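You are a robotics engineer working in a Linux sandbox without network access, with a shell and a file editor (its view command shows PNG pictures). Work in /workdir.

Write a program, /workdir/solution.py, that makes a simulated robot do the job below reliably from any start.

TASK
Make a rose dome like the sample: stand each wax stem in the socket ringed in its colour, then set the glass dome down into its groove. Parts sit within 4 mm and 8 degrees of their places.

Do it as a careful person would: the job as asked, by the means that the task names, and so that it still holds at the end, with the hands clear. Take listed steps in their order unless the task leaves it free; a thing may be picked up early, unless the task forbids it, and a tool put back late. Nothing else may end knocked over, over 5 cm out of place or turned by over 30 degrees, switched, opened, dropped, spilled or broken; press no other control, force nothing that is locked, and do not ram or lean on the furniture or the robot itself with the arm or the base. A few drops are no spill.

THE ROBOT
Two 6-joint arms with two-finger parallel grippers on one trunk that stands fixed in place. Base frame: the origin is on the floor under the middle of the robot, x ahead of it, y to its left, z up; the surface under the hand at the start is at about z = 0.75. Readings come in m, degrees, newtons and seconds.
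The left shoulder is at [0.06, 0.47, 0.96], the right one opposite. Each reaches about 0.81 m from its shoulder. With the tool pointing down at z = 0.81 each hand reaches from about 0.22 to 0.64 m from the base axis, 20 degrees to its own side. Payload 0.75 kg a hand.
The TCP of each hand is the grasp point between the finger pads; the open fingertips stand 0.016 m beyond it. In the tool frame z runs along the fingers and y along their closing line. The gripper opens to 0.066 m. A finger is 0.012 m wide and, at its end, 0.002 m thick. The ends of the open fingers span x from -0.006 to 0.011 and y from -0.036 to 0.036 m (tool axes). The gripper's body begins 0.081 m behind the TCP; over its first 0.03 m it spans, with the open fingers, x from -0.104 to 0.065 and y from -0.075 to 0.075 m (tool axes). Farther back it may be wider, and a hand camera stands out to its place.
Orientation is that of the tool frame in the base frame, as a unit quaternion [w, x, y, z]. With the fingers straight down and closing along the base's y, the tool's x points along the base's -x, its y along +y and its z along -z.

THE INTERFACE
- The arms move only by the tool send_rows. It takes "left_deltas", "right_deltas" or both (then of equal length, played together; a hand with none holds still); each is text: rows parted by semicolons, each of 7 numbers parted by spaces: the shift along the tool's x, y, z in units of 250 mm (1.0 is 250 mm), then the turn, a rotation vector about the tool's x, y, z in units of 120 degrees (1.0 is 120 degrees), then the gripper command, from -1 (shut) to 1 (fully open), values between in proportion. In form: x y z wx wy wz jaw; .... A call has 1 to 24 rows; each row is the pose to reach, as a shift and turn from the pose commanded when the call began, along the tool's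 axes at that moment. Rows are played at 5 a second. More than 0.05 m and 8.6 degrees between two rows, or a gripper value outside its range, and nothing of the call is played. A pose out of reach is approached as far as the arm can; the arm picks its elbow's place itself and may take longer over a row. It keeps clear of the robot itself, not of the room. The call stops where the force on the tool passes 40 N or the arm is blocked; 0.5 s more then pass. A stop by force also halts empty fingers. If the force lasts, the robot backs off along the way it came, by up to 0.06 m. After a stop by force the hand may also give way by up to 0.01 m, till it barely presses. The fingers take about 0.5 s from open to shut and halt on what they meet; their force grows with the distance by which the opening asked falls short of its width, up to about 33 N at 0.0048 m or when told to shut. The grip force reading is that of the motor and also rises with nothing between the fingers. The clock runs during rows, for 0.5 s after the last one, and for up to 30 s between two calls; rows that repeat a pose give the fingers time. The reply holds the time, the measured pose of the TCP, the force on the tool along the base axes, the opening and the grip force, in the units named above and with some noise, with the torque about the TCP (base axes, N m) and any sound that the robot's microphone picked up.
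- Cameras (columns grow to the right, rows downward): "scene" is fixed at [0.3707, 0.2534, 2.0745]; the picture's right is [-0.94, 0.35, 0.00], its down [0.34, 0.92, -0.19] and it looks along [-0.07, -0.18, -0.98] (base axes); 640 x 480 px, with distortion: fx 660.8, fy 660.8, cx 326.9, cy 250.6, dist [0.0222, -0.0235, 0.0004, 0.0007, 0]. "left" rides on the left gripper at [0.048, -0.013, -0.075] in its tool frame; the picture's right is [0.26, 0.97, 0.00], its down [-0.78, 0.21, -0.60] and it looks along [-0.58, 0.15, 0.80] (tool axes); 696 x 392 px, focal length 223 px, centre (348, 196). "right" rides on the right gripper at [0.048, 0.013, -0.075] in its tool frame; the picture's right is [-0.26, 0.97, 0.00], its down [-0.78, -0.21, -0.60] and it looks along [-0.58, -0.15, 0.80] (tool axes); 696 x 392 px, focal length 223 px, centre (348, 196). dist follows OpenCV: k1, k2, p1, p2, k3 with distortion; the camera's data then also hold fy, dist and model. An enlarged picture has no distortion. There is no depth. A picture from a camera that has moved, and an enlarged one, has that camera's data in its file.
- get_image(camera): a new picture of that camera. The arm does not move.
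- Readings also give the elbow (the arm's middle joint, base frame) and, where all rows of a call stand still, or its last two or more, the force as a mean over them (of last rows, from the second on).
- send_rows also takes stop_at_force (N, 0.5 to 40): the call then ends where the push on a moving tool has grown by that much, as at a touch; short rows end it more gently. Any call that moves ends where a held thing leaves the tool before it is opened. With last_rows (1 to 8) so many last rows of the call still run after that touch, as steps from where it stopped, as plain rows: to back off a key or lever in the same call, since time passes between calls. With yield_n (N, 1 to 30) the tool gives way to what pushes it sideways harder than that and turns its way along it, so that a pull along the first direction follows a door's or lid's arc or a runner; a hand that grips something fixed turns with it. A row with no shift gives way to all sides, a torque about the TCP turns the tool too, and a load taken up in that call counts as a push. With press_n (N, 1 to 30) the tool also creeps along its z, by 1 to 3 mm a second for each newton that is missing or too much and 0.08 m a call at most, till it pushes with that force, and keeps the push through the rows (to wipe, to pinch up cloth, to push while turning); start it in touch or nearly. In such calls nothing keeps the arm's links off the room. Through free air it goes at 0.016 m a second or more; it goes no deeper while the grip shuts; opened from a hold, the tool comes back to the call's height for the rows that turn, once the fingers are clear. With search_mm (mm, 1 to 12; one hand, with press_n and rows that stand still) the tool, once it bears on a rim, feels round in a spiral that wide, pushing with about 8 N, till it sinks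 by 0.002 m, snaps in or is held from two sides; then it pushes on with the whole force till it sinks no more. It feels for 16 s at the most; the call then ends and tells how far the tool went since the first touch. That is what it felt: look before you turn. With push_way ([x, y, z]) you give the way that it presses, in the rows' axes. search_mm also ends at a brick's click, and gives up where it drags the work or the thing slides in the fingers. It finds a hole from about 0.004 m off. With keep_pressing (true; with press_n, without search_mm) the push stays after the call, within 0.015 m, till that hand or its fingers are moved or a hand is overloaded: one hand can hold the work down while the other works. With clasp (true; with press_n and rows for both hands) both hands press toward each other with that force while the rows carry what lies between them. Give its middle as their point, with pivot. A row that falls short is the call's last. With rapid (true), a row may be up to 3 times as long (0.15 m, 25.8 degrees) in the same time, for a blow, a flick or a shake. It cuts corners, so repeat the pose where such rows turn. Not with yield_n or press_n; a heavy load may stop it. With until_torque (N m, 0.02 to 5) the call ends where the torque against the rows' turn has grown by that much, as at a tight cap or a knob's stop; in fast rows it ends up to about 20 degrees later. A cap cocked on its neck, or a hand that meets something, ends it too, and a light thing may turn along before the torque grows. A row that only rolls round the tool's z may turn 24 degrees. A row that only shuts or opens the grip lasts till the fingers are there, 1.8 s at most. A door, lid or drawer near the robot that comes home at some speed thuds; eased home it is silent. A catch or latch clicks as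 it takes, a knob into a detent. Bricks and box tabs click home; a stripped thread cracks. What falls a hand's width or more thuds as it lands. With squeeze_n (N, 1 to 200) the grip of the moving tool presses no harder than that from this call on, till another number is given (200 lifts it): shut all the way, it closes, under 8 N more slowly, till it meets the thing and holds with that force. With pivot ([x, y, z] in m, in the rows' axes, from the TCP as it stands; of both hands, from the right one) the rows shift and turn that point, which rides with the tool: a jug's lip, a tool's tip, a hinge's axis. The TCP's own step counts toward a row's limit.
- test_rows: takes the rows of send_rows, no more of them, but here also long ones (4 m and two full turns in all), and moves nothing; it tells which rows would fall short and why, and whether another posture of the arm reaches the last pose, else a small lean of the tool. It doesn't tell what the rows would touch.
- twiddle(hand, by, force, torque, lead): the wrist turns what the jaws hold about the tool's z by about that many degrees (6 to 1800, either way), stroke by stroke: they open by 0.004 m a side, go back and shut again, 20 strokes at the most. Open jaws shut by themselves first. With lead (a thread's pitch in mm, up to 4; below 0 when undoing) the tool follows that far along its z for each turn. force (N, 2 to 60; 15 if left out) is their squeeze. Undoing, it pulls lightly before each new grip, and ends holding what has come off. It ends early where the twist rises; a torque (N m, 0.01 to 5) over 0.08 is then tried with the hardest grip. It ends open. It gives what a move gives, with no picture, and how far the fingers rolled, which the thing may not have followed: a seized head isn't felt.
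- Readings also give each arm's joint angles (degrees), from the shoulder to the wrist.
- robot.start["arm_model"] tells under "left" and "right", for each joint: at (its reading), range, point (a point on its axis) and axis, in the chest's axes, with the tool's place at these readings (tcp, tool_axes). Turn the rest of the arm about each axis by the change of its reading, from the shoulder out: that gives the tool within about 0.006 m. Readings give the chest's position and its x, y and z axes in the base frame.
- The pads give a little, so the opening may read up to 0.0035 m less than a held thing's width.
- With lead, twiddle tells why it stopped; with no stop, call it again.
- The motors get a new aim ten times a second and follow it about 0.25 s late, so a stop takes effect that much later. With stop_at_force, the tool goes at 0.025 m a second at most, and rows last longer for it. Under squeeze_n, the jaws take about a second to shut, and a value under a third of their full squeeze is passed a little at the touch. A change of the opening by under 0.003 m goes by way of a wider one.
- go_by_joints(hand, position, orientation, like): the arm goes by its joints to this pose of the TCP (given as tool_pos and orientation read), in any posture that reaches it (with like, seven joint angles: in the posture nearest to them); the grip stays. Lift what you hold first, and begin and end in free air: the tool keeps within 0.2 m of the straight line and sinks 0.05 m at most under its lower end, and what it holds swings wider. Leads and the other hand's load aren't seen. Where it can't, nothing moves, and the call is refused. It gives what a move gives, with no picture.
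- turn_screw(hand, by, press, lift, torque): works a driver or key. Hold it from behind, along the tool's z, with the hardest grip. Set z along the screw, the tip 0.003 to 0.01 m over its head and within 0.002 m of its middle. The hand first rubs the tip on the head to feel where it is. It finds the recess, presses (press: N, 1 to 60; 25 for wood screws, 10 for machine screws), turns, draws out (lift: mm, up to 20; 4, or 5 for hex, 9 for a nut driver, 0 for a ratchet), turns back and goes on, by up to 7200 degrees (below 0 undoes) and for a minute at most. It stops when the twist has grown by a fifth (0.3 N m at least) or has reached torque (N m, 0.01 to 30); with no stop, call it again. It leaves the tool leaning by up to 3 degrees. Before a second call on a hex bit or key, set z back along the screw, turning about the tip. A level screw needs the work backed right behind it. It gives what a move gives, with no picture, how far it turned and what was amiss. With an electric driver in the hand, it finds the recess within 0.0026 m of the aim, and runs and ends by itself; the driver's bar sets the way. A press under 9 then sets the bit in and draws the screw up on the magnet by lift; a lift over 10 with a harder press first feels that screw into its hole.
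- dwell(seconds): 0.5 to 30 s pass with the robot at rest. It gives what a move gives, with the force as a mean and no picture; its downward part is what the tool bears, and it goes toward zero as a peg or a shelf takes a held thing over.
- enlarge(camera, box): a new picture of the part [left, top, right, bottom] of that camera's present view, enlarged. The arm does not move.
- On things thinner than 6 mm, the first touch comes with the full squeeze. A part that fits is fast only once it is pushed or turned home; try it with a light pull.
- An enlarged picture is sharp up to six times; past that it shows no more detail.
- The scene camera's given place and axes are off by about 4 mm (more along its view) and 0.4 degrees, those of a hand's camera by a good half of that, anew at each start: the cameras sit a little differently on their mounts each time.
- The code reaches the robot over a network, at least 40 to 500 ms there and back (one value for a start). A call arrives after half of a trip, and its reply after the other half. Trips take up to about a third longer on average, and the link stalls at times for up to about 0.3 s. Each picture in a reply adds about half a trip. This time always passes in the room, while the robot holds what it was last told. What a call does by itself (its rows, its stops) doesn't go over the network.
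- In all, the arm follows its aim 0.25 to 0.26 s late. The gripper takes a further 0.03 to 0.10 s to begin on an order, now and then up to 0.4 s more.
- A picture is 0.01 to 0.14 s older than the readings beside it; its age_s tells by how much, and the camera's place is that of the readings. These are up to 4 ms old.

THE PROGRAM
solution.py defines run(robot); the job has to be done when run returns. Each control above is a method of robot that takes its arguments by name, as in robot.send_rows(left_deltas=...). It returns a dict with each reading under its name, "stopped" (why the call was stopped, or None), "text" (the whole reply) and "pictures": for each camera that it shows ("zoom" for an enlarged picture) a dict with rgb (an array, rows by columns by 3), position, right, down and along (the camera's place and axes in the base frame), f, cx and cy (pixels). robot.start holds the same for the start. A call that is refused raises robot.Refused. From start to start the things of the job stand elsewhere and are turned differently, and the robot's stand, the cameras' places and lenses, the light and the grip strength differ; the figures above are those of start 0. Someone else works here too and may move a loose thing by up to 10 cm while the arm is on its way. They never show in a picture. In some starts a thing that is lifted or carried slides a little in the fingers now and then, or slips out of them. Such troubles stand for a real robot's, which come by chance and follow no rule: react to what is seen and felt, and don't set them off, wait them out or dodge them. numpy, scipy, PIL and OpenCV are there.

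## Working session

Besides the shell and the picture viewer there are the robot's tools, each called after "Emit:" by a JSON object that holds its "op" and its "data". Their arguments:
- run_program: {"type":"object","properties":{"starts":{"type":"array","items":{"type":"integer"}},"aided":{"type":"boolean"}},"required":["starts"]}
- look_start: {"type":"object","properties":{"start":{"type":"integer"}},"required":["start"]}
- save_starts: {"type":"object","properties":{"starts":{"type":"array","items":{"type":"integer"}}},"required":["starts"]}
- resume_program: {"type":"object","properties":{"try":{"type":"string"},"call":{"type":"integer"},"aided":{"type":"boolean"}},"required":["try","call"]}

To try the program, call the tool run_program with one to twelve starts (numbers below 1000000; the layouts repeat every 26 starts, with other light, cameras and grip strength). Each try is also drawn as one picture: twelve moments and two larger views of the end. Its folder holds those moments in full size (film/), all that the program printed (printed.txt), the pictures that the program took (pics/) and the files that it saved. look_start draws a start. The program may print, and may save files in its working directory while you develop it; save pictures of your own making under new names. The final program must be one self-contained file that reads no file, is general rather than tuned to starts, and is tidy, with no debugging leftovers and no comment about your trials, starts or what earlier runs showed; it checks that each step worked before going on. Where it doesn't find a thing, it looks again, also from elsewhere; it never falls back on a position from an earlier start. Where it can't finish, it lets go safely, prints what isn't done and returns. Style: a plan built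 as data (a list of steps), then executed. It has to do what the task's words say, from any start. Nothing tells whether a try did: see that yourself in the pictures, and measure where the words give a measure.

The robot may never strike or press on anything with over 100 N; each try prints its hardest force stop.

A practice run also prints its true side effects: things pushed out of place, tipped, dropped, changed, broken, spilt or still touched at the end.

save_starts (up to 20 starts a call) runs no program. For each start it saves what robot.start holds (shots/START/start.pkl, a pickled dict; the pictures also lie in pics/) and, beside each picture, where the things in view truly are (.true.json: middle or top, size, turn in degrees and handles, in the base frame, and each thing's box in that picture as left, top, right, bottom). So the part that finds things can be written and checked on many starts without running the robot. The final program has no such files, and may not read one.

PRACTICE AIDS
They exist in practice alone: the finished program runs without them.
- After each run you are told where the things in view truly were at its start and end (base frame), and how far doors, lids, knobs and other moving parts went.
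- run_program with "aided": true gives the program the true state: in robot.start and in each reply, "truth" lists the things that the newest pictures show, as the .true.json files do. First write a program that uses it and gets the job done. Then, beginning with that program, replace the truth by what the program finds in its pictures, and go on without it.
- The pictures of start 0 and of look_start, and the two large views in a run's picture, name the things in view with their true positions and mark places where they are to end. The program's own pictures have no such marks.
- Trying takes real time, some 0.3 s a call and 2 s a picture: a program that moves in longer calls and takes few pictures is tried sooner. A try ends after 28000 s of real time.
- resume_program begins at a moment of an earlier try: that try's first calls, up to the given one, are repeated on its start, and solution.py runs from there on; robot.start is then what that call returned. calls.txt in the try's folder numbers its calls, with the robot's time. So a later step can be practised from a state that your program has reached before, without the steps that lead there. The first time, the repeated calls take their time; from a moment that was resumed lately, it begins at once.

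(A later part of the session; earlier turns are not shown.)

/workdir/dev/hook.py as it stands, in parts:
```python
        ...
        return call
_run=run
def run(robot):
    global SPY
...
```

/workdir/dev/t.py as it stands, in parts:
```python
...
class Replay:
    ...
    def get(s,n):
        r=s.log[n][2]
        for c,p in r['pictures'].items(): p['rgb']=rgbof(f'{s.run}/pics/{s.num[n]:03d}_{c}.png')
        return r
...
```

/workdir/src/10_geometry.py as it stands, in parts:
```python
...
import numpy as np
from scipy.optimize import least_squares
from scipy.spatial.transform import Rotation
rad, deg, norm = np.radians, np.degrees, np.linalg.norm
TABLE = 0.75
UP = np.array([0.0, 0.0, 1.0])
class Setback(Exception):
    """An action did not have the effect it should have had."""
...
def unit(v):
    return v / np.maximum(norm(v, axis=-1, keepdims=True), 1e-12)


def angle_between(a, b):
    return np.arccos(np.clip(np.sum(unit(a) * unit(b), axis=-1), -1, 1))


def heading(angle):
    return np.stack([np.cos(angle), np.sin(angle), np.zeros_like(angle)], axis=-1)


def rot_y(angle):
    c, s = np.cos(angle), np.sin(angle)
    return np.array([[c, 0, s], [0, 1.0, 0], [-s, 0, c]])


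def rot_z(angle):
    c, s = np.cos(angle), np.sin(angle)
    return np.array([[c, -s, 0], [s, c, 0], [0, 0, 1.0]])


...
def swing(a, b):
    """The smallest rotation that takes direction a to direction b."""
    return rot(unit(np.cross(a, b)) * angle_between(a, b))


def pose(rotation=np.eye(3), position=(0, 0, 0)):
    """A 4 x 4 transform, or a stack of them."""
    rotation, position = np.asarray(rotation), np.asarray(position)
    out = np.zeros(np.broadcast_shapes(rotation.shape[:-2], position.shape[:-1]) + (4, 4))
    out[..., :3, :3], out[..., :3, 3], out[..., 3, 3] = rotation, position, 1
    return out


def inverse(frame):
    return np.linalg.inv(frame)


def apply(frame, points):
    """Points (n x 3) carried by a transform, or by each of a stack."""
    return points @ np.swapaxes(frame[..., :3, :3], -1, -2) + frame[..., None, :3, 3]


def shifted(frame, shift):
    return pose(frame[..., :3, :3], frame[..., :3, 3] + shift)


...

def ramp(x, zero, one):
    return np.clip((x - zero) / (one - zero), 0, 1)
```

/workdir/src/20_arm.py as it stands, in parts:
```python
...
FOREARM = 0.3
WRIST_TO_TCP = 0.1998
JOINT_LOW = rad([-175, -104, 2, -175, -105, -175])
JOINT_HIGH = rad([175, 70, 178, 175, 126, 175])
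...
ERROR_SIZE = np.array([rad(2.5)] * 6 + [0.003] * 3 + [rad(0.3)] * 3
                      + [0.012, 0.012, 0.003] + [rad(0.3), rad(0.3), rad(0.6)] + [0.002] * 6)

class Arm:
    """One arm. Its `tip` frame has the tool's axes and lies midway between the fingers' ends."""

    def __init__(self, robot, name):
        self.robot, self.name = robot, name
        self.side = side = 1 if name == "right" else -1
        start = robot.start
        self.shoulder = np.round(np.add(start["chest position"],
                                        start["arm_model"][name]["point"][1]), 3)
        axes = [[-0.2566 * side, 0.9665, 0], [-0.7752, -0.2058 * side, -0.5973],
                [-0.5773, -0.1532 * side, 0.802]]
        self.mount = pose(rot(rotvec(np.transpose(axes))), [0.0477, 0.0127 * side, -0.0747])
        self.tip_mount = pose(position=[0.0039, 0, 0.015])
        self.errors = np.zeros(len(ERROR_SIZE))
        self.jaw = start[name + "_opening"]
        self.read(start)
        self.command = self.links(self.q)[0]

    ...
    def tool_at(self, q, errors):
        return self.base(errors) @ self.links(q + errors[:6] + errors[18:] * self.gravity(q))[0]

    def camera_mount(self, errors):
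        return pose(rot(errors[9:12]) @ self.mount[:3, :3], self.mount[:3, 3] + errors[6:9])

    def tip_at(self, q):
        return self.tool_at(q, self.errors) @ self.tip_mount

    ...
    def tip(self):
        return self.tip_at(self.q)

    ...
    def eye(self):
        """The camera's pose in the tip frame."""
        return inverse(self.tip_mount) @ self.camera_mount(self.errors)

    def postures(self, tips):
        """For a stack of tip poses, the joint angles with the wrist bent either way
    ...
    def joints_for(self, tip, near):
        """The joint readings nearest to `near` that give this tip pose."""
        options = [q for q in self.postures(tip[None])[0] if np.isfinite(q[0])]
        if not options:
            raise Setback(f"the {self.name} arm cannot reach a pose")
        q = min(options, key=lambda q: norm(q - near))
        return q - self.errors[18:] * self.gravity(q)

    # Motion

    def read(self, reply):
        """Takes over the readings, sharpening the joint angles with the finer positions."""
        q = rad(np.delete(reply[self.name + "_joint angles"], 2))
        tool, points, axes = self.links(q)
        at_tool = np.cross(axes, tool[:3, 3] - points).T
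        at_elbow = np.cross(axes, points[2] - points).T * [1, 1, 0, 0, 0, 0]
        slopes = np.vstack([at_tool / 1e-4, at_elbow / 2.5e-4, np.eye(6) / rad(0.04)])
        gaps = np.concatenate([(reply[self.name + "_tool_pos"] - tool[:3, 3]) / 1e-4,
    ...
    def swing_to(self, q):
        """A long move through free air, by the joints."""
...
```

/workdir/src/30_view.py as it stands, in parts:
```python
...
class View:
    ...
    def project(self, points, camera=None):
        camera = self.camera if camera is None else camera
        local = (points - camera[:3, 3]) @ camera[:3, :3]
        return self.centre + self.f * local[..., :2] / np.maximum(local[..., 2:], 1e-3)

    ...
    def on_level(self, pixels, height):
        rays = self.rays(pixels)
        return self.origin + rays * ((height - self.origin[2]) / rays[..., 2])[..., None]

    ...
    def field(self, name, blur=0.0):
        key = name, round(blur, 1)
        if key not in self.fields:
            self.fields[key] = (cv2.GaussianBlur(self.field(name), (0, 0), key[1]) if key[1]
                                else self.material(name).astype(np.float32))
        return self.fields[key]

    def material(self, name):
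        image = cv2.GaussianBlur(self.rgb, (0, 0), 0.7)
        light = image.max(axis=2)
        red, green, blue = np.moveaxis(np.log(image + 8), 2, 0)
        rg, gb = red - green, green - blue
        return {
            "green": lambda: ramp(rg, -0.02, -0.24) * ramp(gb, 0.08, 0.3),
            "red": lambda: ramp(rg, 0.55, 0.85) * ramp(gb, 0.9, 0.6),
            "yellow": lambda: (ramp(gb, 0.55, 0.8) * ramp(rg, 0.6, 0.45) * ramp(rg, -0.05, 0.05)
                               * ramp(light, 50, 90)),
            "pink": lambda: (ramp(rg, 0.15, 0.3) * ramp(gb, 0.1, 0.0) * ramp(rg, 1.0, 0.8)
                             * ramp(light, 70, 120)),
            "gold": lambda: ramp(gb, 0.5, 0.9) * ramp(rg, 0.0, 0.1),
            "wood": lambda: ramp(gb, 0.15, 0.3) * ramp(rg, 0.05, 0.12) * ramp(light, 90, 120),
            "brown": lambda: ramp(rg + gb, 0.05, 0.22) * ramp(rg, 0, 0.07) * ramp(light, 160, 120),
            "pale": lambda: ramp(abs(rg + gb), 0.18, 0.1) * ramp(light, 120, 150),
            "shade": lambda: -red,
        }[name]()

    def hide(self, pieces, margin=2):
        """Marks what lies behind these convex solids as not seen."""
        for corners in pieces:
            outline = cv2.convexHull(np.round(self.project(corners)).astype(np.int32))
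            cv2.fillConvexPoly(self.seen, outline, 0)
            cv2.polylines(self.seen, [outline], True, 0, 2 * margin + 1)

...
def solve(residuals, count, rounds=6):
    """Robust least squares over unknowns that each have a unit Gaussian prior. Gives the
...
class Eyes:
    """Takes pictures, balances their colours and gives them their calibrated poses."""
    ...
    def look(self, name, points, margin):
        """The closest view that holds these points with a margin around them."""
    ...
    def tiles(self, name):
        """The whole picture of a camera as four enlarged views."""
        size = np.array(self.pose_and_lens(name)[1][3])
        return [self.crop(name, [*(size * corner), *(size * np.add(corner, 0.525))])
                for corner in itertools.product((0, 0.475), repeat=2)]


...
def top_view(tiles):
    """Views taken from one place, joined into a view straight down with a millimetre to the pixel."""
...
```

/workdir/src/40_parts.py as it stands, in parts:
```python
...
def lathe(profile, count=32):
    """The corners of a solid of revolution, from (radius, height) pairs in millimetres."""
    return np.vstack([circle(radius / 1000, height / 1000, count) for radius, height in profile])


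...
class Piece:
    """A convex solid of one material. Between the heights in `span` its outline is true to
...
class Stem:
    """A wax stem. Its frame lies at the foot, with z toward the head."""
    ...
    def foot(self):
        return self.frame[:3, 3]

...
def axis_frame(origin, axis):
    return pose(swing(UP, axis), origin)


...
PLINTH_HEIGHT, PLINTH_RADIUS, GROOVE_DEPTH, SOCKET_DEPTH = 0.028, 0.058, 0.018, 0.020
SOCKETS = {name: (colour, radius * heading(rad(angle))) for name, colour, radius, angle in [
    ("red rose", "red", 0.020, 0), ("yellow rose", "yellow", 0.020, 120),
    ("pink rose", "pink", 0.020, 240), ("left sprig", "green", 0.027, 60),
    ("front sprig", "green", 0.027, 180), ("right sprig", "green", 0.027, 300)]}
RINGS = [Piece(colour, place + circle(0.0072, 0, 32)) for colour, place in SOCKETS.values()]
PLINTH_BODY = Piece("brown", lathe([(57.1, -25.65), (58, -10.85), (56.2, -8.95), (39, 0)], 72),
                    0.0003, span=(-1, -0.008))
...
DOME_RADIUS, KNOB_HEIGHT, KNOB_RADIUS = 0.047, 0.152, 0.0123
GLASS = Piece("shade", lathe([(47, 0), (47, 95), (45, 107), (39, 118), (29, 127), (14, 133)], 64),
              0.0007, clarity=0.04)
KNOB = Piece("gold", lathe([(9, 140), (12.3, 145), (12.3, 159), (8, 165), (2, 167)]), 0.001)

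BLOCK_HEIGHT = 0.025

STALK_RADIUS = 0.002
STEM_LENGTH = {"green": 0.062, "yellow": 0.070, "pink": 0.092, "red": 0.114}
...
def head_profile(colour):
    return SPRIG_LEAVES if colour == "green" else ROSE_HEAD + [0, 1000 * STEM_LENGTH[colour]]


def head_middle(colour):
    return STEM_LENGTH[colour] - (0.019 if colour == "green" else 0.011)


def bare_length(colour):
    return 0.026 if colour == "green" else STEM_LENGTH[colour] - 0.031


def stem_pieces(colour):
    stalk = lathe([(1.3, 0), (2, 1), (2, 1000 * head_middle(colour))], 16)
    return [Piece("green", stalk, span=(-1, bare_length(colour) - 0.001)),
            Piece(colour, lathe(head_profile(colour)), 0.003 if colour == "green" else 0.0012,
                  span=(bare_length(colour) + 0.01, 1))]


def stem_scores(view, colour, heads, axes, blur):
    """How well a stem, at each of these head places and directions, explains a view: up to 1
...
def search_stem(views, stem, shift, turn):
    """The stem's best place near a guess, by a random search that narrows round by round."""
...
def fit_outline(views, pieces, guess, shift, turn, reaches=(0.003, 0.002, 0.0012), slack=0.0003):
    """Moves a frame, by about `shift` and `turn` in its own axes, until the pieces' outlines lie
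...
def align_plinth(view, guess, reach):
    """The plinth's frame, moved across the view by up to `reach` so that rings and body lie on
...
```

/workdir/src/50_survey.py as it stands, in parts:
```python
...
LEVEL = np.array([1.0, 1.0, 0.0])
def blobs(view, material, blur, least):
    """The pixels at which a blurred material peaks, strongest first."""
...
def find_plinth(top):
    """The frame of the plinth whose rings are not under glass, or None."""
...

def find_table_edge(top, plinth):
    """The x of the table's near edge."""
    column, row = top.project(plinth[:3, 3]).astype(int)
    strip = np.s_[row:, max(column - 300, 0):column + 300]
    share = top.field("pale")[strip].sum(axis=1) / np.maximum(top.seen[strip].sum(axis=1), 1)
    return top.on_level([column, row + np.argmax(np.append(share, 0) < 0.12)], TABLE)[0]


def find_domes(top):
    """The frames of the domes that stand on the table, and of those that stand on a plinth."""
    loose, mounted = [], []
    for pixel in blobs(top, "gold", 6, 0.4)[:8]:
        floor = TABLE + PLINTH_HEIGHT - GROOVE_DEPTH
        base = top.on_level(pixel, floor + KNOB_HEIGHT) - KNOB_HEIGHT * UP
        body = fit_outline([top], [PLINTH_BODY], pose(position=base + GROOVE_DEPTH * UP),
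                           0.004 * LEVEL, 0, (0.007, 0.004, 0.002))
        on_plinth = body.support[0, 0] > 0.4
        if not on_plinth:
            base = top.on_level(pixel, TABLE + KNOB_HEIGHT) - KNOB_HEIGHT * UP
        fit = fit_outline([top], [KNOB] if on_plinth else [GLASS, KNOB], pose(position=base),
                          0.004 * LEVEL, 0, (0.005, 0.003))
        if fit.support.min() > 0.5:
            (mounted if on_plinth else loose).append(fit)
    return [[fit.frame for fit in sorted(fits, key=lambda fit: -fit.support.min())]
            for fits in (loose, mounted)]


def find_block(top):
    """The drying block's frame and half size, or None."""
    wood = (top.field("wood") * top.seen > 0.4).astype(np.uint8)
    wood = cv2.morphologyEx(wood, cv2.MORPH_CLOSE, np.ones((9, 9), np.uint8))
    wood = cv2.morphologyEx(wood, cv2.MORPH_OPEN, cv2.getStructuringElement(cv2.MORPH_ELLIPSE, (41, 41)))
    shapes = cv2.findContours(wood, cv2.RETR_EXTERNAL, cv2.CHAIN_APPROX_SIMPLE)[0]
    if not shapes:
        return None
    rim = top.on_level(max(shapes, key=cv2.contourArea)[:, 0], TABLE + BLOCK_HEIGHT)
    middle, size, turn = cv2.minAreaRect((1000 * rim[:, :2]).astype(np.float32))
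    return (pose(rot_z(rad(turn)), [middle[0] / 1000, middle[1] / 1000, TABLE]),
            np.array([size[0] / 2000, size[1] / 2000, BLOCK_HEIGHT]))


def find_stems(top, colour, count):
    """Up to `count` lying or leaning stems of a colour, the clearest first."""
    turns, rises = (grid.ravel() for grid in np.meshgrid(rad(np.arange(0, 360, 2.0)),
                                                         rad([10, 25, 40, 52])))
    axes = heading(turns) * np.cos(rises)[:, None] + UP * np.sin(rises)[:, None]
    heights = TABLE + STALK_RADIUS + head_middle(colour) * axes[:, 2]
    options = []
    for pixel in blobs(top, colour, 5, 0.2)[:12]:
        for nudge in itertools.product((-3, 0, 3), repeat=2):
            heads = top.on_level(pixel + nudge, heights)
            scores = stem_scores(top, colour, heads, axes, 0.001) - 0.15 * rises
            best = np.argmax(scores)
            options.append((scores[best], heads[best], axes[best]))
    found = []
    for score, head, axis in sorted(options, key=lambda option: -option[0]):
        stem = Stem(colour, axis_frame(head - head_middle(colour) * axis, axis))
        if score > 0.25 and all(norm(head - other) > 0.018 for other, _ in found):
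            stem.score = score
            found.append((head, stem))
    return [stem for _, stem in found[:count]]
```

View /workdir/dev/m.png

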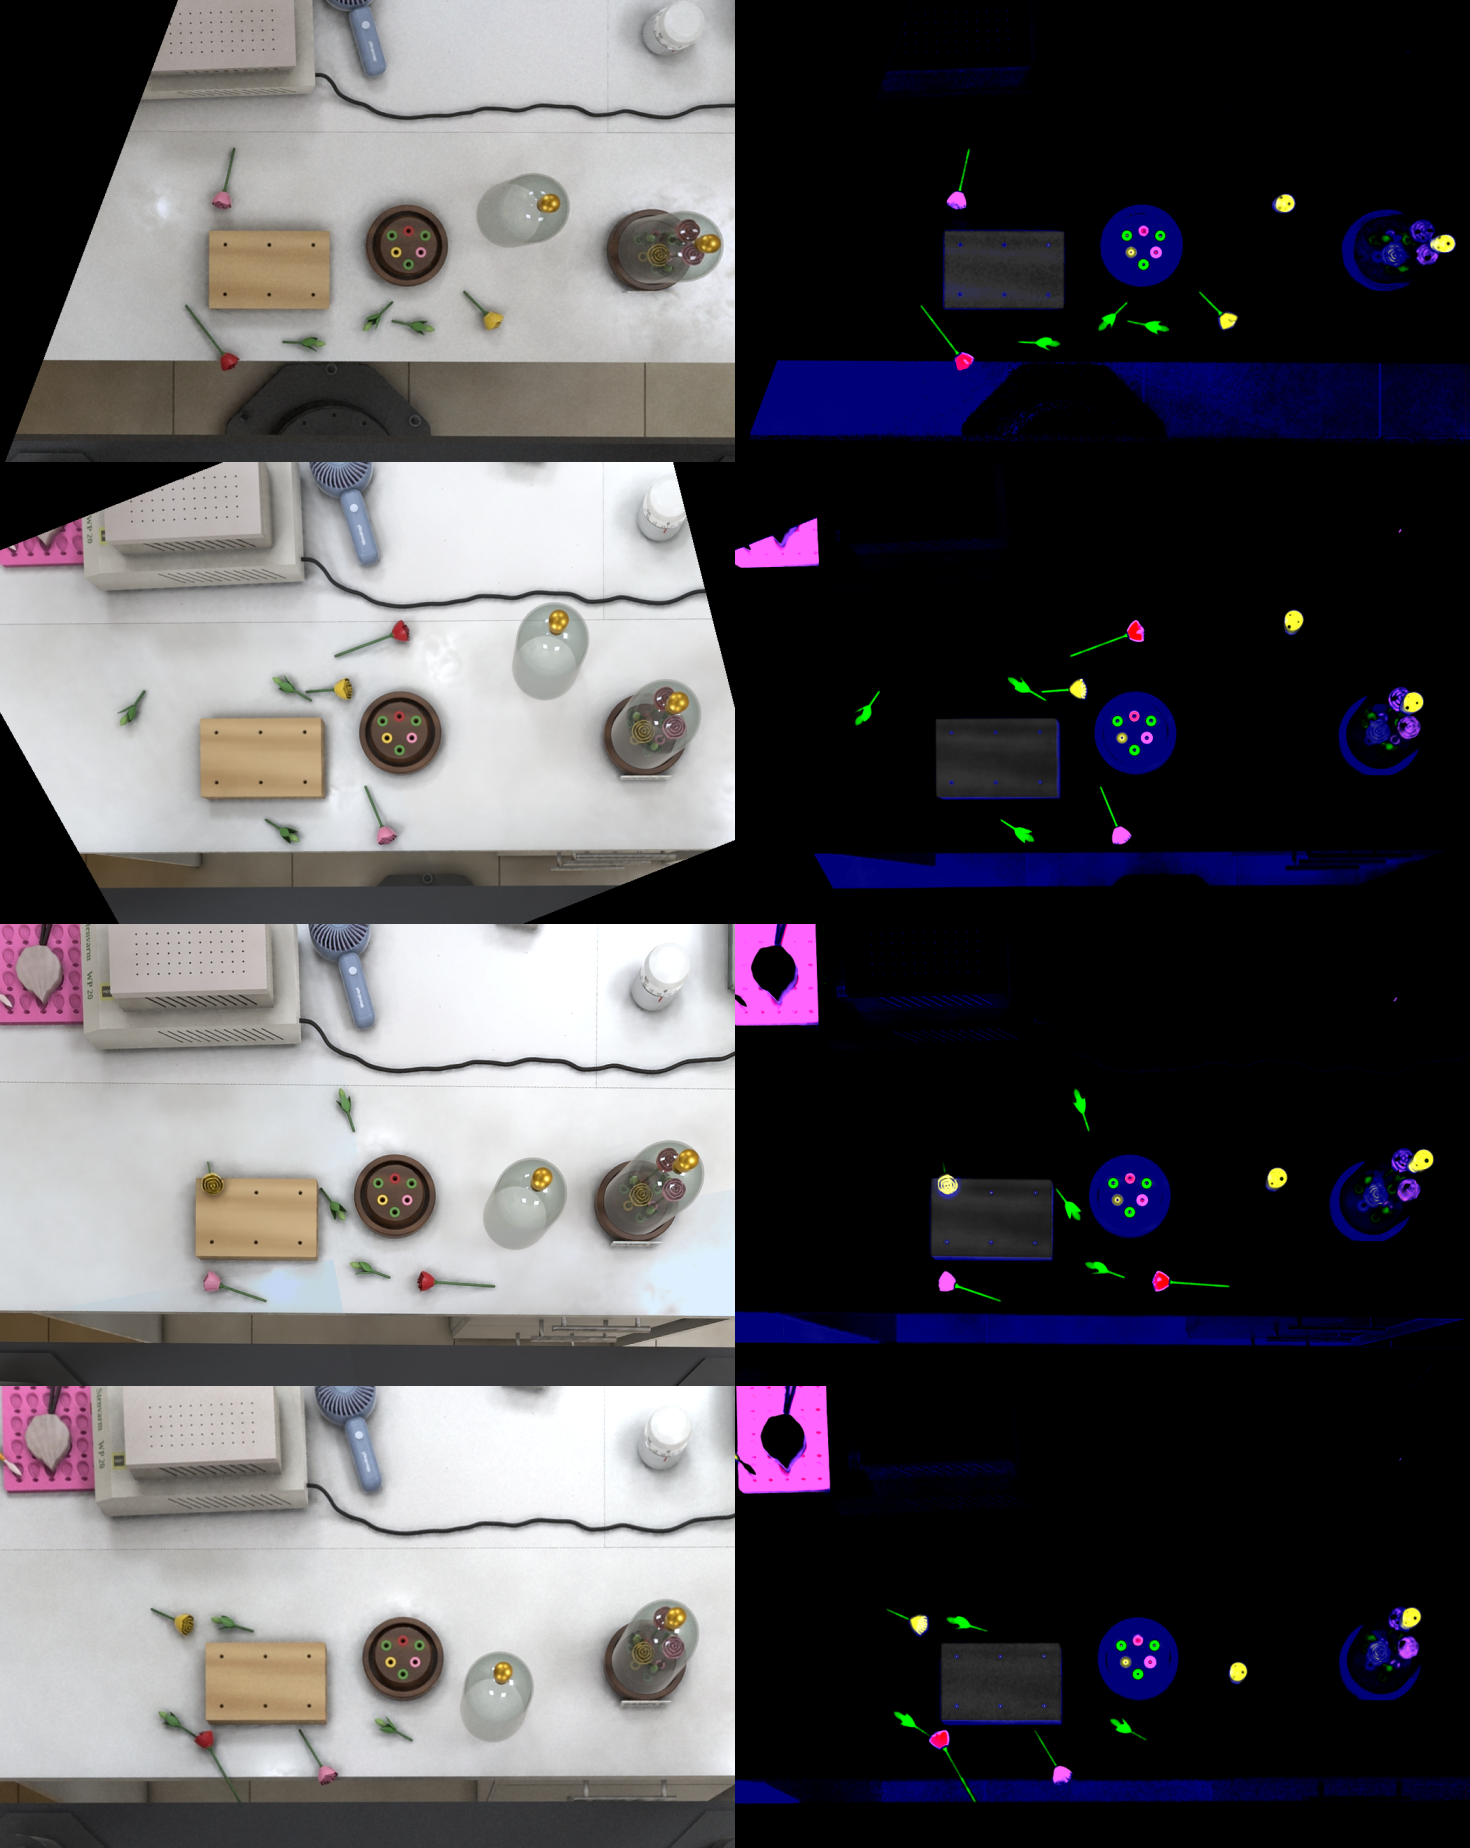

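```bash
cd /workdir && python3 - <<'EOF'
p='/workdir/src/30_view.py'; s=open(p).read()
s=s.replace('''"green": lambda: ramp(rg, -0.02, -0.24) * ramp(gb, 0.08, 0.3),''','''"green": lambda: ramp(rg, -0.02, -0.17) * ramp(gb, 0.05, 0.2) * ramp(light, 15, 30),''')
s=s.replace("ramp(abs(rg + gb), 0.18, 0.1)","ramp(rg + gb, 0.18, 0.1)")
open(p,'w').write(s)
p='/workdir/src/50_survey.py'; s=open(p).read()
a=s.index('def find_domes'); b=s.index('def find_block')
s=s[:a]+'''def find_domes(top):
    """The frames of the domes that stand on the table, and of those that stand on a plinth."""
    loose, mounted = [], []
    for pixel in blobs(top, "gold", 6, 0.4)[:8]:
        rim, base = (pose(position=top.on_level(pixel, floor + KNOB_HEIGHT) - KNOB_HEIGHT * UP)
                     for floor in (TABLE, TABLE + PLINTH_HEIGHT - GROOVE_DEPTH))
        body = fit_outline([top], [PLINTH_BODY], shifted(base, GROOVE_DEPTH * UP),
                           0.004 * LEVEL, 0, (0.007, 0.004, 0.002))
        glass = fit_outline([top], [GLASS], rim, 0.004 * LEVEL, 0, (0.005, 0.003))
        if body.support[0, 0] > 0.35:
            mounted.append(base)
        elif glass.support[0, 0] > 0.5:
            loose.append(glass.frame)
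    return loose, mounted


'''+s[b:]
a=s.index('def find_stems')
s=s[:a]+'''def find_stems(top, colour, count):
    """Up to `count` lying or leaning stems of a colour, the clearest first."""
    turns, rises = (grid.ravel() for grid in np.meshgrid(rad(np.arange(0, 360, 1.5)),
                                                         [lying_slope(colour), rad(30), rad(45)]))
    axes = heading(turns) * np.cos(rises)[:, None] + UP * np.sin(rises)[:, None]
    heights = TABLE + STALK_RADIUS + head_middle(colour) * axes[:, 2]
    options = []
    for pixel in blobs(top, colour, 5, 0.25)[:12]:
        for nudge in itertools.product((-3, 0, 3), repeat=2):
            heads = top.on_level(pixel + nudge, heights)
            scores = stem_scores(top, colour, heads, axes, 0.001) * np.where(rises > rad(20), 0.8, 1)
            best = np.argmax(scores)
            options.append((scores[best], pixel, heads[best], axes[best]))
    found = []
    for score, pixel, head, axis in sorted(options, key=lambda option: -option[0]):
        taken = [top.project(np.linspace(*stem.ends, 20)) for stem in found]
        if score > 0.35 and all(norm(line - pixel, axis=1).min() > 9 for line in taken):
            found.append(Stem(colour, axis_frame(head - head_middle(colour) * axis, axis)))
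            found[-1].score = score
    return found[:count]
'''
open(p,'w').write(s)
p='/workdir/src/40_parts.py'; s=open(p).read()
s=s.replace('''def stem_pieces(colour):''','''def lying_slope(colour):
    """How steeply a stem rises from foot to head when it lies on a level surface."""
    radius, height = head_profile(colour).T / 1000
    return np.arctan(np.max((radius - STALK_RADIUS) / height))


def stem_pieces(colour):''')
open(p,'w').write(s)
EOF
sed -i 's/ims\[:6\]/ims[2:4]+ims[6:10]/' dev/b2.py; python3 dev/b2.py | sed 's/np.float64//g'
```

```text
0 off [-6.3948 -9.447   0.    ] yaw -0.1 edge -0.168 dome [array([-0.6821, -0.093 ])] sample [array([ 0.6129, -4.3093])] block [0.4583 1.0821] [108.5796 167.8047  50.    ]
    red [((2.76), 2)]    yellow [((1.75), 4)]    pink [((2.2), 1)]    green [((1.42), 3), ((1.41), 3), ((1.37), 3), ((0.95), 271)] 12.8s
1 off [ 6.1758 -2.77    0.    ] yaw 0.5 edge -0.169 dome [array([ 2.0448, -0.2815])] sample [array([ 5.843 , -3.6895])] block [-3.2173 -2.4445] [111.356  172.3882  50.    ]
    red [((2.67), 1)]    yellow [((1.88), 1)]    pink [((2.25), 4)]    green [((1.52), 4), ((1.47), 2), ((1.41), 3), ((0.96), 104)] 6.1s
3 off [ 2.6919 -2.3624  0.    ] yaw 0.1 edge -0.166 dome [array([-0.5771,  1.1298])] sample [array([ 1.872, -2.057])] block [-1.562   1.1152] [111.2678 173.1744  50.    ]
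    red [((3.08), 2)]    yellow [((0.85), 16)]    pink [((2.31), 1)]    green [((1.53), 3), ((1.49), 3), ((1.46), 2), ((0.98), 67)] 8.0s
4 off [-8.7706 -7.8991  0.    ] yaw 0.2 edge -0.168 dome [array([-1.0052, -1.2485])] sample [array([ 0.8079, -6.374 ])] block [0.9314 1.4015] [168.3704 108.3084  50.    ]
    red [((2.67), 4)]    yellow [((1.58), 2)]    pink [((2.17), 1)]    green [((1.43), 3), ((1.37), 2), ((1.37), 3), ((0.85), 132)] 5.3s
5 off [-1.8052  4.4344  0.    ] yaw 0.0 edge -0.166 dome [array([0.4635, 0.1593])] sample [array([-1.4015, -3.017 ])] block [ 3.2722 -0.4384] [166.704  113.4376  50.    ]
    red [((3.0), 3)]    yellow [((1.8), 2)]    pink [((1.96), 2)]    green [((1.47), 2), ((1.46), 2), ((1.35), 5), ((1.04), 193)] 8.1s
6 off [-3.5866  3.9904  0.    ] yaw 0.1 edge -0.223 dome [array([0.4055, 0.0248])] sample [array([ 0.8686, -0.4162])] block [ 0.1822 -1.9884] [171.9788 107.1182  50.    ]
    red [((2.18), 1)]    yellow [((1.76), 2)]    pink [((2.44), 1)]    green [((1.5), 2), ((1.48), 2), ((0.95), 117), ((0.9), 104)] 8.0s
7 off [4.2849 5.9783 0.    ] yaw -0.3 edge -0.169 dome [array([-1.509 ,  1.1686])] sample [array([-0.9565,  0.0492])] block [ 0.7075 -1.4034] [172.1643 114.4492  50.    ]
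    red [((2.81), 3)]    yellow [((0.88), 17)]    pink [((2.45), 4)]    green [((1.45), 3), ((1.44), 3), ((1.39), 4), ((0.98), 150)] 9.5s
8 off [ 8.2335 -4.5761  0.    ] yaw 0.1 edge -0.165 dome [array([ 0.1567, -1.0339])] sample [array([ 487.3754, -315.483 ])] block [ 0.3515 -3.402 ] [108.4277 173.4842  50.    ]
    red [((2.87), 6)]    yellow [((1.81), 2)]    pink [((2.34), 1)]    green [((1.51), 2), ((1.51), 2), ((1.47), 2), ((1.03), 199)] 5.6s
9 off [ 2.5481 -0.1672  0.    ] yaw 0.2 edge -0.167 dome [array([0.7817, 0.7727])] sample [array([ 1.4629, -0.3385])] block [ 0.7354 -0.0843] [166.9767 109.0259  50.    ]
    red [((2.78), 2)]    yellow [((1.72), 1)]    pink [((2.25), 3)]    green [((1.47), 3), ((1.44), 3), ((1.41), 2), ((1.1), 238)] 9.0s
10 off [ 3.3872 -5.9248  0.    ] yaw 0.3 edge -0.166 dome [array([-0.3105,  0.5945])] sample [array([ 4.8006, -0.2132])] block [ 23.6115 440.6808] [ 61.1821 318.7388  50.    ]
    red [((2.5), 4)]    yellow [((1.58), 5)]    pink [((2.08), 3)]    green [((1.39), 4), ((1.36), 2), ((1.23), 3), ((0.82), 116)] 8.3s
11 off [-2.2904 -0.5392  0.    ] yaw 0.2 edge -0.167 dome [array([ 0.6808, -1.1187])] sample [array([ 1.0108, -4.117 ])] block [-0.0124  0.8615] [168.1486 108.1658  50.    ]
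    red [((2.9), 1)]    yellow [((1.59), 4)]    pink [((2.26), 2)]    green [((1.48), 3), ((1.48), 3), ((1.4), 3), ((1.05), 247)] 8.2s
```

```bash
cd /workdir && python3 - <<'EOF'
p='/workdir/src/50_survey.py'; s=open(p).read()
a=s.index('def find_table_edge'); b=s.index('def find_domes')
s=s[:a]+'''def find_table_edge(top, plinth):
    """The x of the table's near edge: the first long step down in brightness before the plinth."""
    column, row = top.project(plinth[:3, 3]).astype(int)
    shade, seen = (image[row:, max(column - 350, 0):column + 350]
                   for image in (top.field("shade"), top.seen))
    share = np.sum((shade[4:] - shade[:-4] > 0.15) * seen[4:], axis=1) / (seen[4:].sum(axis=1) + 1)
    return top.on_level([column, row + 4 + np.argmax(np.append(share, 1) > 0.55)], TABLE)[0]


'''+s[b:]
a=s.index('    shapes = cv2.findContours'); b=s.index('def find_stems')
s=s[:a]+'''    for shape in cv2.findContours(wood, cv2.RETR_EXTERNAL, cv2.CHAIN_APPROX_SIMPLE)[0]:
        rim = top.on_level(shape[:, 0], TABLE + BLOCK_SIZE[2] / 2)
        (x, y), sides, turn = cv2.minAreaRect((1000 * rim[:, :2]).astype(np.float32))
        if np.allclose(np.sort(sides)[::-1] / 1000, BLOCK_SIZE[:2], atol=0.03):
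            guess = pose(rot_z(rad(turn + 90 * (sides[1] > sides[0]))), [x / 1000, y / 1000, TABLE])
            return fit_outline([top], [BLOCK], guess, 0.005 * LEVEL, 0.05 * UP, (0.008, 0.003)).frame
    return None


'''+s[b:]
s=s.replace("The drying block's frame and half size, or None.","The drying block's frame, or None.")
s=s.replace("blobs(top, colour, 5, 0.25)[:12]",'blobs(top, colour, 5, 0.45 if colour == "green" else 0.25)[:8]')
open(p,'w').write(s)
p='/workdir/src/40_parts.py'; s=open(p).read()
s=s.replace('''BLOCK_HEIGHT = 0.025
''','''BLOCK_SIZE = np.array([0.17, 0.11, 0.025])
BLOCK = Piece("wood", BLOCK_SIZE * list(itertools.product((-0.5, 0.5), (-0.5, 0.5), (0, 1))), 0.001)
''')
open(p,'w').write(s)
p='/workdir/src/10_geometry.py'; s=open(p).read()
s=s.replace('''def pose(rotation''','''def axes_from(z, toward_x):
    """Rotations with the given z axes and their x axes as near to `toward_x` as can be."""
    y = unit(np.cross(z, toward_x))
    return np.stack([np.cross(y, z), y, np.broadcast_to(z, y.shape)], axis=-1)


def pose(rotation''')
s=s.replace('''def rot_y(angle):''','''def direction(bearing, rise):
    return heading(bearing) * np.cos(rise)[..., None] + UP * np.sin(rise)[..., None]


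def rot_y(angle):''')
s=s.replace('''def ramp(x''','''def grid(*values):
    """Every combination of the values, one to a row."""
    return np.array(list(itertools.product(*values)), float)


def ramp(x''')
open(p,'w').write(s)
p='/workdir/src/20_arm.py'; s=open(p).read()
s=s.replace('''class Arm:''','''def finger_section(depth, opening, counts=(2, 2)):
    """Points over the cross-section of the finger at +y, some depth behind its end."""
    return grid(np.linspace(-0.0049 - min(0.4 * depth, 0.03), 0.005 + min(0.29 * depth, 0.021), counts[0]),
                opening / 2 + np.linspace(0.1 * depth - 0.0003, 0.0012 + min(0.47 * depth, 0.0265),
                                          counts[1]), [-depth])


def finger_solids(opening):
    corners = np.vstack([finger_section(depth, opening) for depth in (0, 0.056, 0.072)])
    return [corners, corners * [1, -1, 1]]


def balls(points, radius):
    """Spheres, as rows of x, y, z and radius."""
    return np.concatenate([points, np.broadcast_to(radius, points.shape[:-1])[..., None]], axis=-1)


def hand_balls(opening):
    """Spheres that cover a hand, in its tip frame."""
    def box(*spans):
        return grid(*(np.linspace(low, high, (high - low) // 25 + 2) / 1000 for low, high in spans))

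    finger = np.vstack([balls(finger_section(depth, opening, (3 + (depth > 0.02), 2)), 0.07 * depth)
                        for depth in (0, 0.005, 0.011, 0.018, 0.026, 0.036, 0.047, 0.06, 0.075)])
    body = np.vstack([box((-36, 22), (-71, 71), (-111, -91)), box((-115, -50), (-18, 18), (-149, -112)),
                      box((40, 56), (-21, 21), (-105, -89))])
    wrist = np.outer([-0.13, -0.16, -0.19, -0.215], UP)
    return np.vstack([finger, finger * [1, -1, 1, 1], balls(body, 0.011), balls(wrist, 0.045)])


class Arm:''')
s=s.replace('''        self.jaw = start[name + "_opening"]
''','''        self.jaw = start[name + "_opening"]
        self.load = np.zeros((0, 4))
''')
s=s.replace('''    # Motion
''','''    def body(self, tips, opening=None, load=None):
        """For a stack of tip poses, spheres that cover the hand, its load and the arm."""
        hand = np.vstack([hand_balls(self.opening if opening is None else opening),
                          self.load if load is None else load])
        wrist = tips[:, :3, 3] - (WRIST_TO_TCP + self.tip_mount[2, 3]) * tips[:, :3, 2]
        span = wrist - self.shoulder
        bend = np.sqrt(np.maximum(FOREARM**2 - np.sum(span**2, axis=1, keepdims=True) / 4, 0))
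        elbow = self.shoulder + span / 2 + bend * unit(np.cross(np.cross(span, UP), span))
        limbs = np.concatenate([np.linspace(wrist, elbow, 8, axis=1)[:, 1:],
                                np.linspace(elbow, self.shoulder, 6, axis=1)[:, 1:4]], axis=1)
        return np.concatenate([balls(apply(tips, hand[:, :3]), hand[:, 3]), balls(limbs, 0.058)], axis=1)

    def calibrate(self, sightings, plinth):
        """Fits the arm's errors to (joint readings, plinth pose as the camera saw it) pairs, and
        tells by how much each sighting is then missed."""
        def misses(x):
            errors, rows = x * ERROR_SIZE, []
            for q, seen in sightings:
                expected = inverse(self.tool_at(q, errors) @ self.camera_mount(errors)) @ plinth
                turn = cv2.Rodrigues(expected[:3, :3] @ seen[:3, :3].T)[0].ravel()
                rows += [(expected - seen)[:3, 3] / [0.00025, 0.00025, 0.0004], turn / rad([0.15, 0.15, 0.07])]
            return np.concatenate(rows)

        x, _, gaps = solve(misses, len(ERROR_SIZE), rounds=10)
        self.errors = x * ERROR_SIZE
        return 0.00025 * norm(gaps.reshape(-1, 6)[:, :3], axis=1)

    # Motion
''')
open(p,'w').write(s)
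EOF
cat > src/60_rig.py <<'EOF'


# ---------------------------------------------------------------- the bench

WORK_DEPTH, CLUTTER_HEIGHT = 0.365, 0.115


def stem_balls(stem):
    radius, height = np.vstack([(2, 0), (2, 1000 * bare_length(stem.colour)),
                                head_profile(stem.colour)]).T / 1000
    along = np.arange(0.002, STEM_LENGTH[stem.colour] - 0.005, 0.003)
    size = np.minimum(np.interp(along, height, radius), STEM_LENGTH[stem.colour] + 0.005 - along)
    return balls(stem.foot + np.outer(along, stem.axis), size)


def dome_balls(frame):
    shell = lathe([(37, height) for height in range(8, 116, 15)] + [(22, 124), (3, 157)], 14)
    return balls(apply(frame, shell), 0.012)


def beyond(*excess):
    """Signed distance to a box or cylinder, from how far points are past each of its bounds."""
    excess = np.stack(excess)
    return norm(np.maximum(excess, 0), axis=0) + np.minimum(excess.max(axis=0), 0)


def distance_to_balls(points, spheres):
    """Distance to a cluster of spheres; only a lower bound for points far from it."""
    middle = spheres[:, :3].mean(axis=0)
    distance = norm(points - middle, axis=-1) - np.max(norm(spheres[:, :3] - middle, axis=1) + spheres[:, 3])
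    near = distance < 0.06
    distance[near] = np.min(cdist(points[near], spheres[:, :3]) - spheres[:, 3], axis=1)
    return distance


class Bench:
    """Where everything on the table stands. All beyond the work strip counts as clutter."""

    def __init__(self):
        self.plinth = self.edge = self.dome = self.block = None
        self.covered = []
        self.loose = []
        self.planted = {}

    def socket(self, name):
        return apply(self.plinth, SOCKETS[name][1][None])[0]

    def missing(self, colour):
        """How many stems of a colour are neither planted nor known to lie somewhere."""
        return (sum(ring == colour for ring, _ in SOCKETS.values())
                - sum(stem.colour == colour for stem in [*self.loose, *self.planted.values()]))

    def above_table(self, points):
        return beyond(points[..., 2] - TABLE, self.edge - 0.004 - points[..., 0])

    def distance(self, points, without=()):
        """From points to the nearest thing on the table, leaving out the stems or named things given."""
        def cylinder(frame, radius, top):
            offset = points - frame[:3, 3]
            return beyond(norm(offset[..., :2], axis=-1) - radius, offset[..., 2] - top)

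        ahead, height = self.edge + WORK_DEPTH - points[..., 0], points[..., 2] - TABLE
        gaps = [beyond(ahead, height - CLUTTER_HEIGHT)]
        if "plinth" not in without:
            gaps += [cylinder(self.plinth, PLINTH_RADIUS, -0.009), cylinder(self.plinth, 0.04, 0)]
        domes = [] if self.dome is None or "dome" in without else [self.dome]
        for frame in domes + self.covered:
            gaps += [cylinder(frame, DOME_RADIUS + 0.003, 0.13), cylinder(frame, 0.017, 0.17)]
        gaps += [cylinder(frame, 0.08, 0.025) for frame in self.covered]
        if self.block is not None:
            local = abs(apply(inverse(self.block), points))
            gaps.append(beyond(*np.moveaxis(local - BLOCK_SIZE * [0.5, 0.5, 1], -1, 0)))
        gaps += [distance_to_balls(points, stem_balls(stem))
                 for stem in [*self.loose, *self.planted.values()] if stem not in without]
        return np.min(gaps, axis=0)

    def room(self, spheres, without=(), table=True):
        """The clearance of each set of spheres."""
        gaps = self.distance(spheres[..., :3], without)
        if table:
            gaps = np.minimum(gaps, self.above_table(spheres[..., :3]))
        return np.min(gaps - spheres[..., 3], axis=-1)

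    def read_fixtures(self, top):
        """Takes the plinth, the table's edge, the domes and the block from a top view."""
        if self.plinth is None:
            self.plinth = find_plinth(top)
        if self.plinth is None:
            return
        if self.edge is None:
            self.edge = find_table_edge(top, self.plinth)
        depth = top.on_level(grid([0], range(len(top.seen))), TABLE)[:, 0] - self.edge
        loose, mounted = find_domes(top)
        if self.dome is None and loose:
            self.dome = loose[0]
        self.covered = self.covered or mounted
        top.seen[(depth < -0.05) | (depth > WORK_DEPTH + 0.03)] = 0
        if self.block is None:
            self.block = find_block(top)

    def read_stems(self, top):
        """Adds the stems that a top view shows and that are still missing."""
        domes = self.covered + ([] if self.dome is None else [self.dome])
        top.hide([apply(frame, KNOB.corners) for frame in domes], 4)
        top.hide([apply(frame, GLASS.corners) for frame in self.covered])
        top.hide([apply(self.plinth, ring.corners) for ring in RINGS], 1)
        for colour in "red", "yellow", "pink", "green":
            top.hide([apply(stem.frame, piece.corners) for stem in [*self.loose, *self.planted.values()]
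                      for piece in stem_pieces(stem.colour)], 3)
            if self.missing(colour):
                self.loose += find_stems(top, colour, self.missing(colour))


# ---------------------------------------------------------------- moving and looking

PARKED = rad([-35, -25, 100, 0, 105, 0])


def awkwardness(q):
    """A cost for postures near a joint's end, a straight wrist or a straight elbow."""
    ends = np.minimum(q - JOINT_LOW, JOINT_HIGH - q)
    cost = (np.sum(ramp(ends, rad(12), 0) ** 2, axis=-1) + 3 * ramp(abs(q[..., 4]), rad(28), rad(8)) ** 2
            + 2 * ramp(q[..., 2], rad(45), rad(15)) ** 2)
    return np.nan_to_num(cost, nan=np.inf)


class Rig:
    """The two arms, the cameras and what is known of the bench."""

    def __init__(self, robot):
        self.robot = robot
        self.arms = [Arm(robot, "left"), Arm(robot, "right")]
        self.eyes = Eyes(robot, {arm.name: arm for arm in self.arms})
        self.bench = Bench()
        self.random = np.random.default_rng(0)

    def other(self, arm):
        return self.arms[arm is self.arms[0]]

    def apart(self, arm, spheres):
        """The clearance between each set of spheres and the other arm."""
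        other = self.other(arm)
        gaps = distance_to_balls(spheres[..., :3], other.body(other.tip[None])[0])
        return np.min(gaps - spheres[..., 3], axis=-1)

    def room(self, arm, tips):
        spheres = arm.body(tips)
        return np.minimum(self.bench.room(spheres), self.apart(arm, spheres) - 0.015)

    def room_on_way(self, arm, stops):
        path = [q for a, b in zip(stops, stops[1:])
                for q in np.linspace(a, b, int(np.max(abs(b - a) * [3, 3, 3, 1, 1, 1]) / rad(5)) + 2)]
        return self.room(arm, np.array([arm.tip_at(q) for q in path]))

    def detours(self, start, goal):
        """Ever wider ways from one posture to another, as lists of stops."""
        def raised(q, angle):
            return q - rad([0, angle, 0, 0, 0, 0])

        yield []
        for first, second in (0, 12), (12, 0), (12, 12), (0, 26), (26, 0), (26, 26), (42, 42):
            yield [raised(q, angle) for q, angle in ((start, first), (goal, second)) if angle]
        for _ in range(25):
            middle = raised((start + goal) / 2, 30) + rad(20) * self.random.normal(size=6)
            yield [raised(start, 15), np.clip(middle, JOINT_LOW + 0.5, JOINT_HIGH - 0.3), raised(goal, 15)]

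    def travel(self, arm, goal, margin=0.025):
        """Brings an arm to a posture by a way that keeps clear of everything."""
        best, most = None, 0.0
        for stops in self.detours(arm.q, goal):
            room = self.room_on_way(arm, [arm.q, *stops, goal])
            room = room.min() - min(margin, room[0] - 0.002, room[-1] - 0.002) + 0.7 * margin
            if room > most:
                best, most = [arm.q, *stops, goal], room
            if room >= 0.7 * margin:
                break
        if best is None:
            raise Setback(f"there is no free way for the {arm.name} arm")
        for a, b in zip(best, best[1:]):
            legs = int(np.max(abs(b - a) / rad([75, 50, 50, 90, 70, 180]))) + 1
            for q in np.linspace(a, b, legs + 1)[1:]:
                arm.swing_to(q)

    def park(self, arm):
        if np.max(abs(arm.q - PARKED)) > rad(5):
            self.travel(arm, PARKED, 0.04)

    def viewpoints(self, arm, target, distances, count=4000):
        """Random postures in which the hand's camera looks past the fingers at a target: joint
        angles, tip poses and the directions from the target to the camera."""
        sides = direction(self.random.uniform(0, 2 * np.pi, count),
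                          np.arcsin(self.random.uniform(0.2, 1, count)))
        gaze = swing(unit([0.016, 0, 0] - arm.eye[:3, 3]), UP)
        axes = axes_from(-sides, self.random.normal(size=(count, 3))) @ gaze
        tips = pose(axes, target + sides * self.random.uniform(*distances, (count, 1)) - axes @ arm.eye[:3, 3])
        q = arm.postures(tips)
        rows, ways = np.nonzero(awkwardness(q) < 1.2)
        return q[rows, ways], tips[rows], sides[rows]

    def watch(self, arm, points, cost, distances=(0.17, 0.26), without=()):
        """Takes a hand's camera to a free view of some points, from the side that costs least."""
        target = points.mean(axis=0)
        q, tips, sides = self.viewpoints(arm, target, distances)
        cameras = (tips @ arm.eye)[:, :3, 3]
        costs = (cost(sides) + 0.3 * awkwardness(q) + 0.08 * norm(q - arm.q, axis=1)
                 + 2 * norm(cameras - target, axis=1))
        best = np.argsort(costs)[:150]
        sight = np.concatenate([np.linspace(point, cameras[best], 40, axis=1)[:, 2:] for point in points], axis=1)
        free = np.minimum(self.bench.room(balls(sight, 0), without, table=False), self.apart(arm, balls(sight, 0)))
        costs = np.where(self.room(arm, tips[best]) > 0.025, costs[best] + 2 * ramp(free, 0.003, -0.003), np.inf)
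        if not np.isfinite(costs).any():
            raise Setback(f"the {arm.name} camera cannot get a view")
        self.travel(arm, q[best[np.argmin(costs)]])

    def sight_plinth(self, arm, reach):
        """The plinth's pose as a hand's camera sees it, or None."""
        view = self.eyes.look(arm.name, self.bench.plinth[:3, 3], PLINTH_RADIUS + 0.01 + reach)
        frame, score = align_plinth(view, self.bench.plinth, reach)
        frame = fit_outline([view], RINGS, frame, 0.01, 0.08, (0.005, 0.003), 0).frame
        fit = fit_outline([view], RINGS + [PLINTH_BODY], frame, 0.01, 0.08, (0.005, 0.003, 0.0015, 0.001), 0)
        return inverse(view.camera) @ fit.frame if fit.support.mean() > 0.5 else None


def clear_the_view(rig):
    """Raises both arms and swings them out to the sides."""
    for arm in rig.arms:
        arm.swing_to(np.concatenate([arm.q[:1], PARKED[1:5], arm.q[5:]]))
    for arm in rig.arms:
        arm.swing_to(PARKED)


def survey(rig):
    """Finds everything that is not yet planted in the scene camera's picture."""
    bench = rig.bench
    top = top_view(rig.eyes.tiles("scene"))
    bench.dome, bench.block, bench.covered, bench.loose = None, None, [], []
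    bench.read_fixtures(top)
    bench.read_stems(top)


def calibrate(rig, arm, count=10):
    """Shows a hand's camera the plinth from many postures and fits the arm's errors to that."""
    q, tips, sides = rig.viewpoints(arm, rig.bench.plinth[:3, 3], (0.17, 0.33), 1200)
    q, tips = q[sides[:, 2] > 0.6], tips[sides[:, 2] > 0.6]
    room = np.concatenate([rig.room(arm, part) for part in np.array_split(tips, 6)])
    sightings, visited = [], []
    while len(sightings) < count and len(visited) < 2 * count:
        margin = 0.075 if len(sightings) < 2 else 0.055 if len(sightings) < 4 else 0.035
        novelty = np.min([norm((q - other) / q.std(axis=0), axis=1) for other in visited] or [0], axis=0)
        visited.append(q[np.argmax(novelty - 0.4 * norm(q - arm.q, axis=1) - 1000 * np.maximum(margin - room, 0))])
        rig.travel(arm, visited[-1], margin)
        seen = rig.sight_plinth(arm, 0.05 if len(sightings) < 3 else 0.015)
        if seen is not None:
            sightings.append((arm.q, seen))
            misses = arm.calibrate(sightings, rig.bench.plinth)
    print(arm.name, len(visited), 1000 * misses, deg(arm.errors[:6]), 1000 * arm.errors[6:9], 1000 * arm.errors[12:15])
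    if len(sightings) < count or np.sort(misses)[-2] > 0.0012:
        raise Setback(f"the {arm.name} camera's views of the plinth do not agree")
EOF
sed -i 's/^from scipy.optimize import least_squares/from scipy.spatial.distance import cdist/' src/10_geometry.py
cat > dev/x_cal.py <<'EOF'
def run(robot):
    rig=Rig(robot); clear_the_view(rig); survey(rig)
    print('t',SPY.t,[(s.colour,s.middle.round(3)) for s in rig.bench.loose])
    for arm in rig.arms:
        calibrate(rig,arm); rig.park(arm); print('t',SPY.t)
    checkpoint(rig)
    for stem in list(rig.bench.loose):
        arm=min(rig.arms,key=lambda a:norm(a.shoulder-stem.middle)); rig.park(rig.other(arm))
        views=[]; across=unit(np.cross(stem.axis,UP))
        for side in (1,-1):
            wish=unit(UP+.7*side*across)
            rig.watch(arm,stem.ends+.005*UP,lambda s:angle_between(s,wish)*2,without=[stem])
            views.append(rig.eyes.look(arm.name,stem.ends,.035))
        s=search_stem(views,stem,.01,.3)
        fit=fit_outline(views,stem_pieces(s.colour),s.frame,.003,.05*LEVEL)
        s=Stem(s.colour,fit.frame)
        print(s.colour,arm.name,'foot z %.1f'%(1000*(s.foot[2]-TABLE)),'rise %.1f'%deg(np.arcsin(s.axis[2])),'moved',1000*(s.middle-stem.middle).round(4),fit.support.round(2).ravel(),'%.2f'%(1000*fit.doubt))
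    print('t',SPY.t)
EOF
python3 - <<'EOF'
p='/workdir/dev/hook.py'; s=open(p).read()
s=s.replace('''_run=run
''','''_crop=Eyes.crop
def _crop2(self,name,box):
    v=_crop(self,name,box); v.n=SPY.n
    a=self.arms.get(name)
    NOTES.append(('view',SPY.n,name,v.camera.copy(),None if a is None else (a.tip,a.opening,a.q))); return v
Eyes.crop=_crop2
_fit=fit_outline
def fit_outline(views,pieces,guess,*a,**k):
    f=_fit(views,pieces,guess,*a,**k)
    if all(hasattr(v,'n') for v in views): NOTES.append(('fit',[(v.n,v.camera.copy()) for v in views],[vars(p) for p in pieces],guess,f.frame,f.support,a,k))
    return f
def checkpoint(rig):
    b=rig.bench; d=dict(vars(b)); d['loose']=[(s.colour,s.frame) for s in b.loose]; d['planted']={k:(s.colour,s.frame) for k,s in b.planted.items()}
    import copy
    NOTES.append(('check',SPY.n,copy.deepcopy(dict(bench=d,arms=[{k:v for k,v in vars(a).items() if k!='robot'} for a in rig.arms],eyes={k:v for k,v in vars(rig.eyes).items() if k not in('robot','arms')}))))
    print('   checkpoint at call',SPY.n,'t',SPY.t)
_run=run
''')
open(p,'w').write(s)
EOF
python3 dev/build.py dev/x_cal.py dev/hook.py
cat > dev/fake.py <<'EOF'
# quick offline smoke test of planning code
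exec(open('/workdir/dev/t.py').read())
import time
r=Replay('runs/006_start0'); r.n=5
rig=Rig(r); survey(rig)
for a in rig.arms: a.q=PARKED.copy()
def sw(self,q): print(self.name,deg(q).round(),self.tip_at(q)[:3,3]); self.q=q
Arm.swing_to=sw
Rig.sight_plinth=lambda self,arm,reach: inverse(arm.tip@arm.eye)@self.bench.plinth
t=time.time(); calibrate(rig,rig.arms[0]); print(time.time()-t)
stem=rig.bench.loose[0]; rig.watch(rig.arms[0],stem.ends,lambda s:angle_between(s,UP),without=[stem]); print(time.time()-t)
EOF
python3 dev/fake.py
```

```text
1216 lines
left [ 37.  21.  81.  26.  68. -38.] [0.4065 0.1035 0.964 ]
left [ 37.   9.  81.  26.  68. -38.] [0.3971 0.1105 1.0673]
left [52. 27. 67. 58. 14.  9.] [ 0.4498 -0.1043  1.1362]
left [ 67.  44.  54.  89. -40.  56.] [ 0.4628 -0.1359  1.0711]
left [ 82.  62.  40. 121. -94. 102.] [ 0.3179 -0.0497  0.8832]
left [ 82.  42.  68. 124. -78. 132.] [ 0.3111 -0.0236  0.9191]
left [ 81.  21.  96. 128. -63. 162.] [0.2844 0.0407 0.932 ]
left [ 64.  32.  76.  98. -14. 161.] [ 0.412  -0.127   1.0154]
left [ 47.  44.  56.  67.  35. 160.] [ 0.4629 -0.1307  1.012 ]
left [ 31.  55.  35.  37.  84. 158.] [0.5157 0.0514 0.9091]
left [ 76.  44.  53. -31.  81.  48.] [ 0.301  -0.0429  0.9128]
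left [ 59.  47.  51. -63.  27.   0.] [ 0.5166 -0.1188  1.013 ]
left [ 42.  50.  48. -96. -28. -48.] [ 0.5497 -0.1093  1.0318]
left [  26.   53.   46. -128.  -83.  -95.] [0.5076 0.0666 0.9188]
left [  51.   24.   78. -169.  -54. -123.] [0.3791 0.0151 0.9518]
left [  65.   19.  103. -140.   -5. -105.] [ 0.2961 -0.0639  0.941 ]
left [  78.   14.  127. -111.   43.  -88.] [0.2892 0.0483 0.9148]
left [ 80.  36.  96. -82.  58. -82.] [ 0.3294 -0.0052  0.8711]
left [  58.   44.   69.  -28.   71. -106.] [0.4254 0.079  0.8304]
left [  35.   51.   41.   26.   84. -130.] [0.4888 0.0561 0.8965]
left 10 [0. 0. 0. 0. 0. 0. 0. 0. 0. 0.] [ 0. -0.  0. -0. -0. -0.] [-0.  0. -0.] [ 0. -0. -0.]
1.9718587398529053
left [ 42.  37.  72.  10.  79. -83.] [0.3986 0.1231 0.8554]
left [ 49.  23. 102.  -7.  74. -37.] [0.3063 0.2301 0.8378]
2.0540390014648438
```

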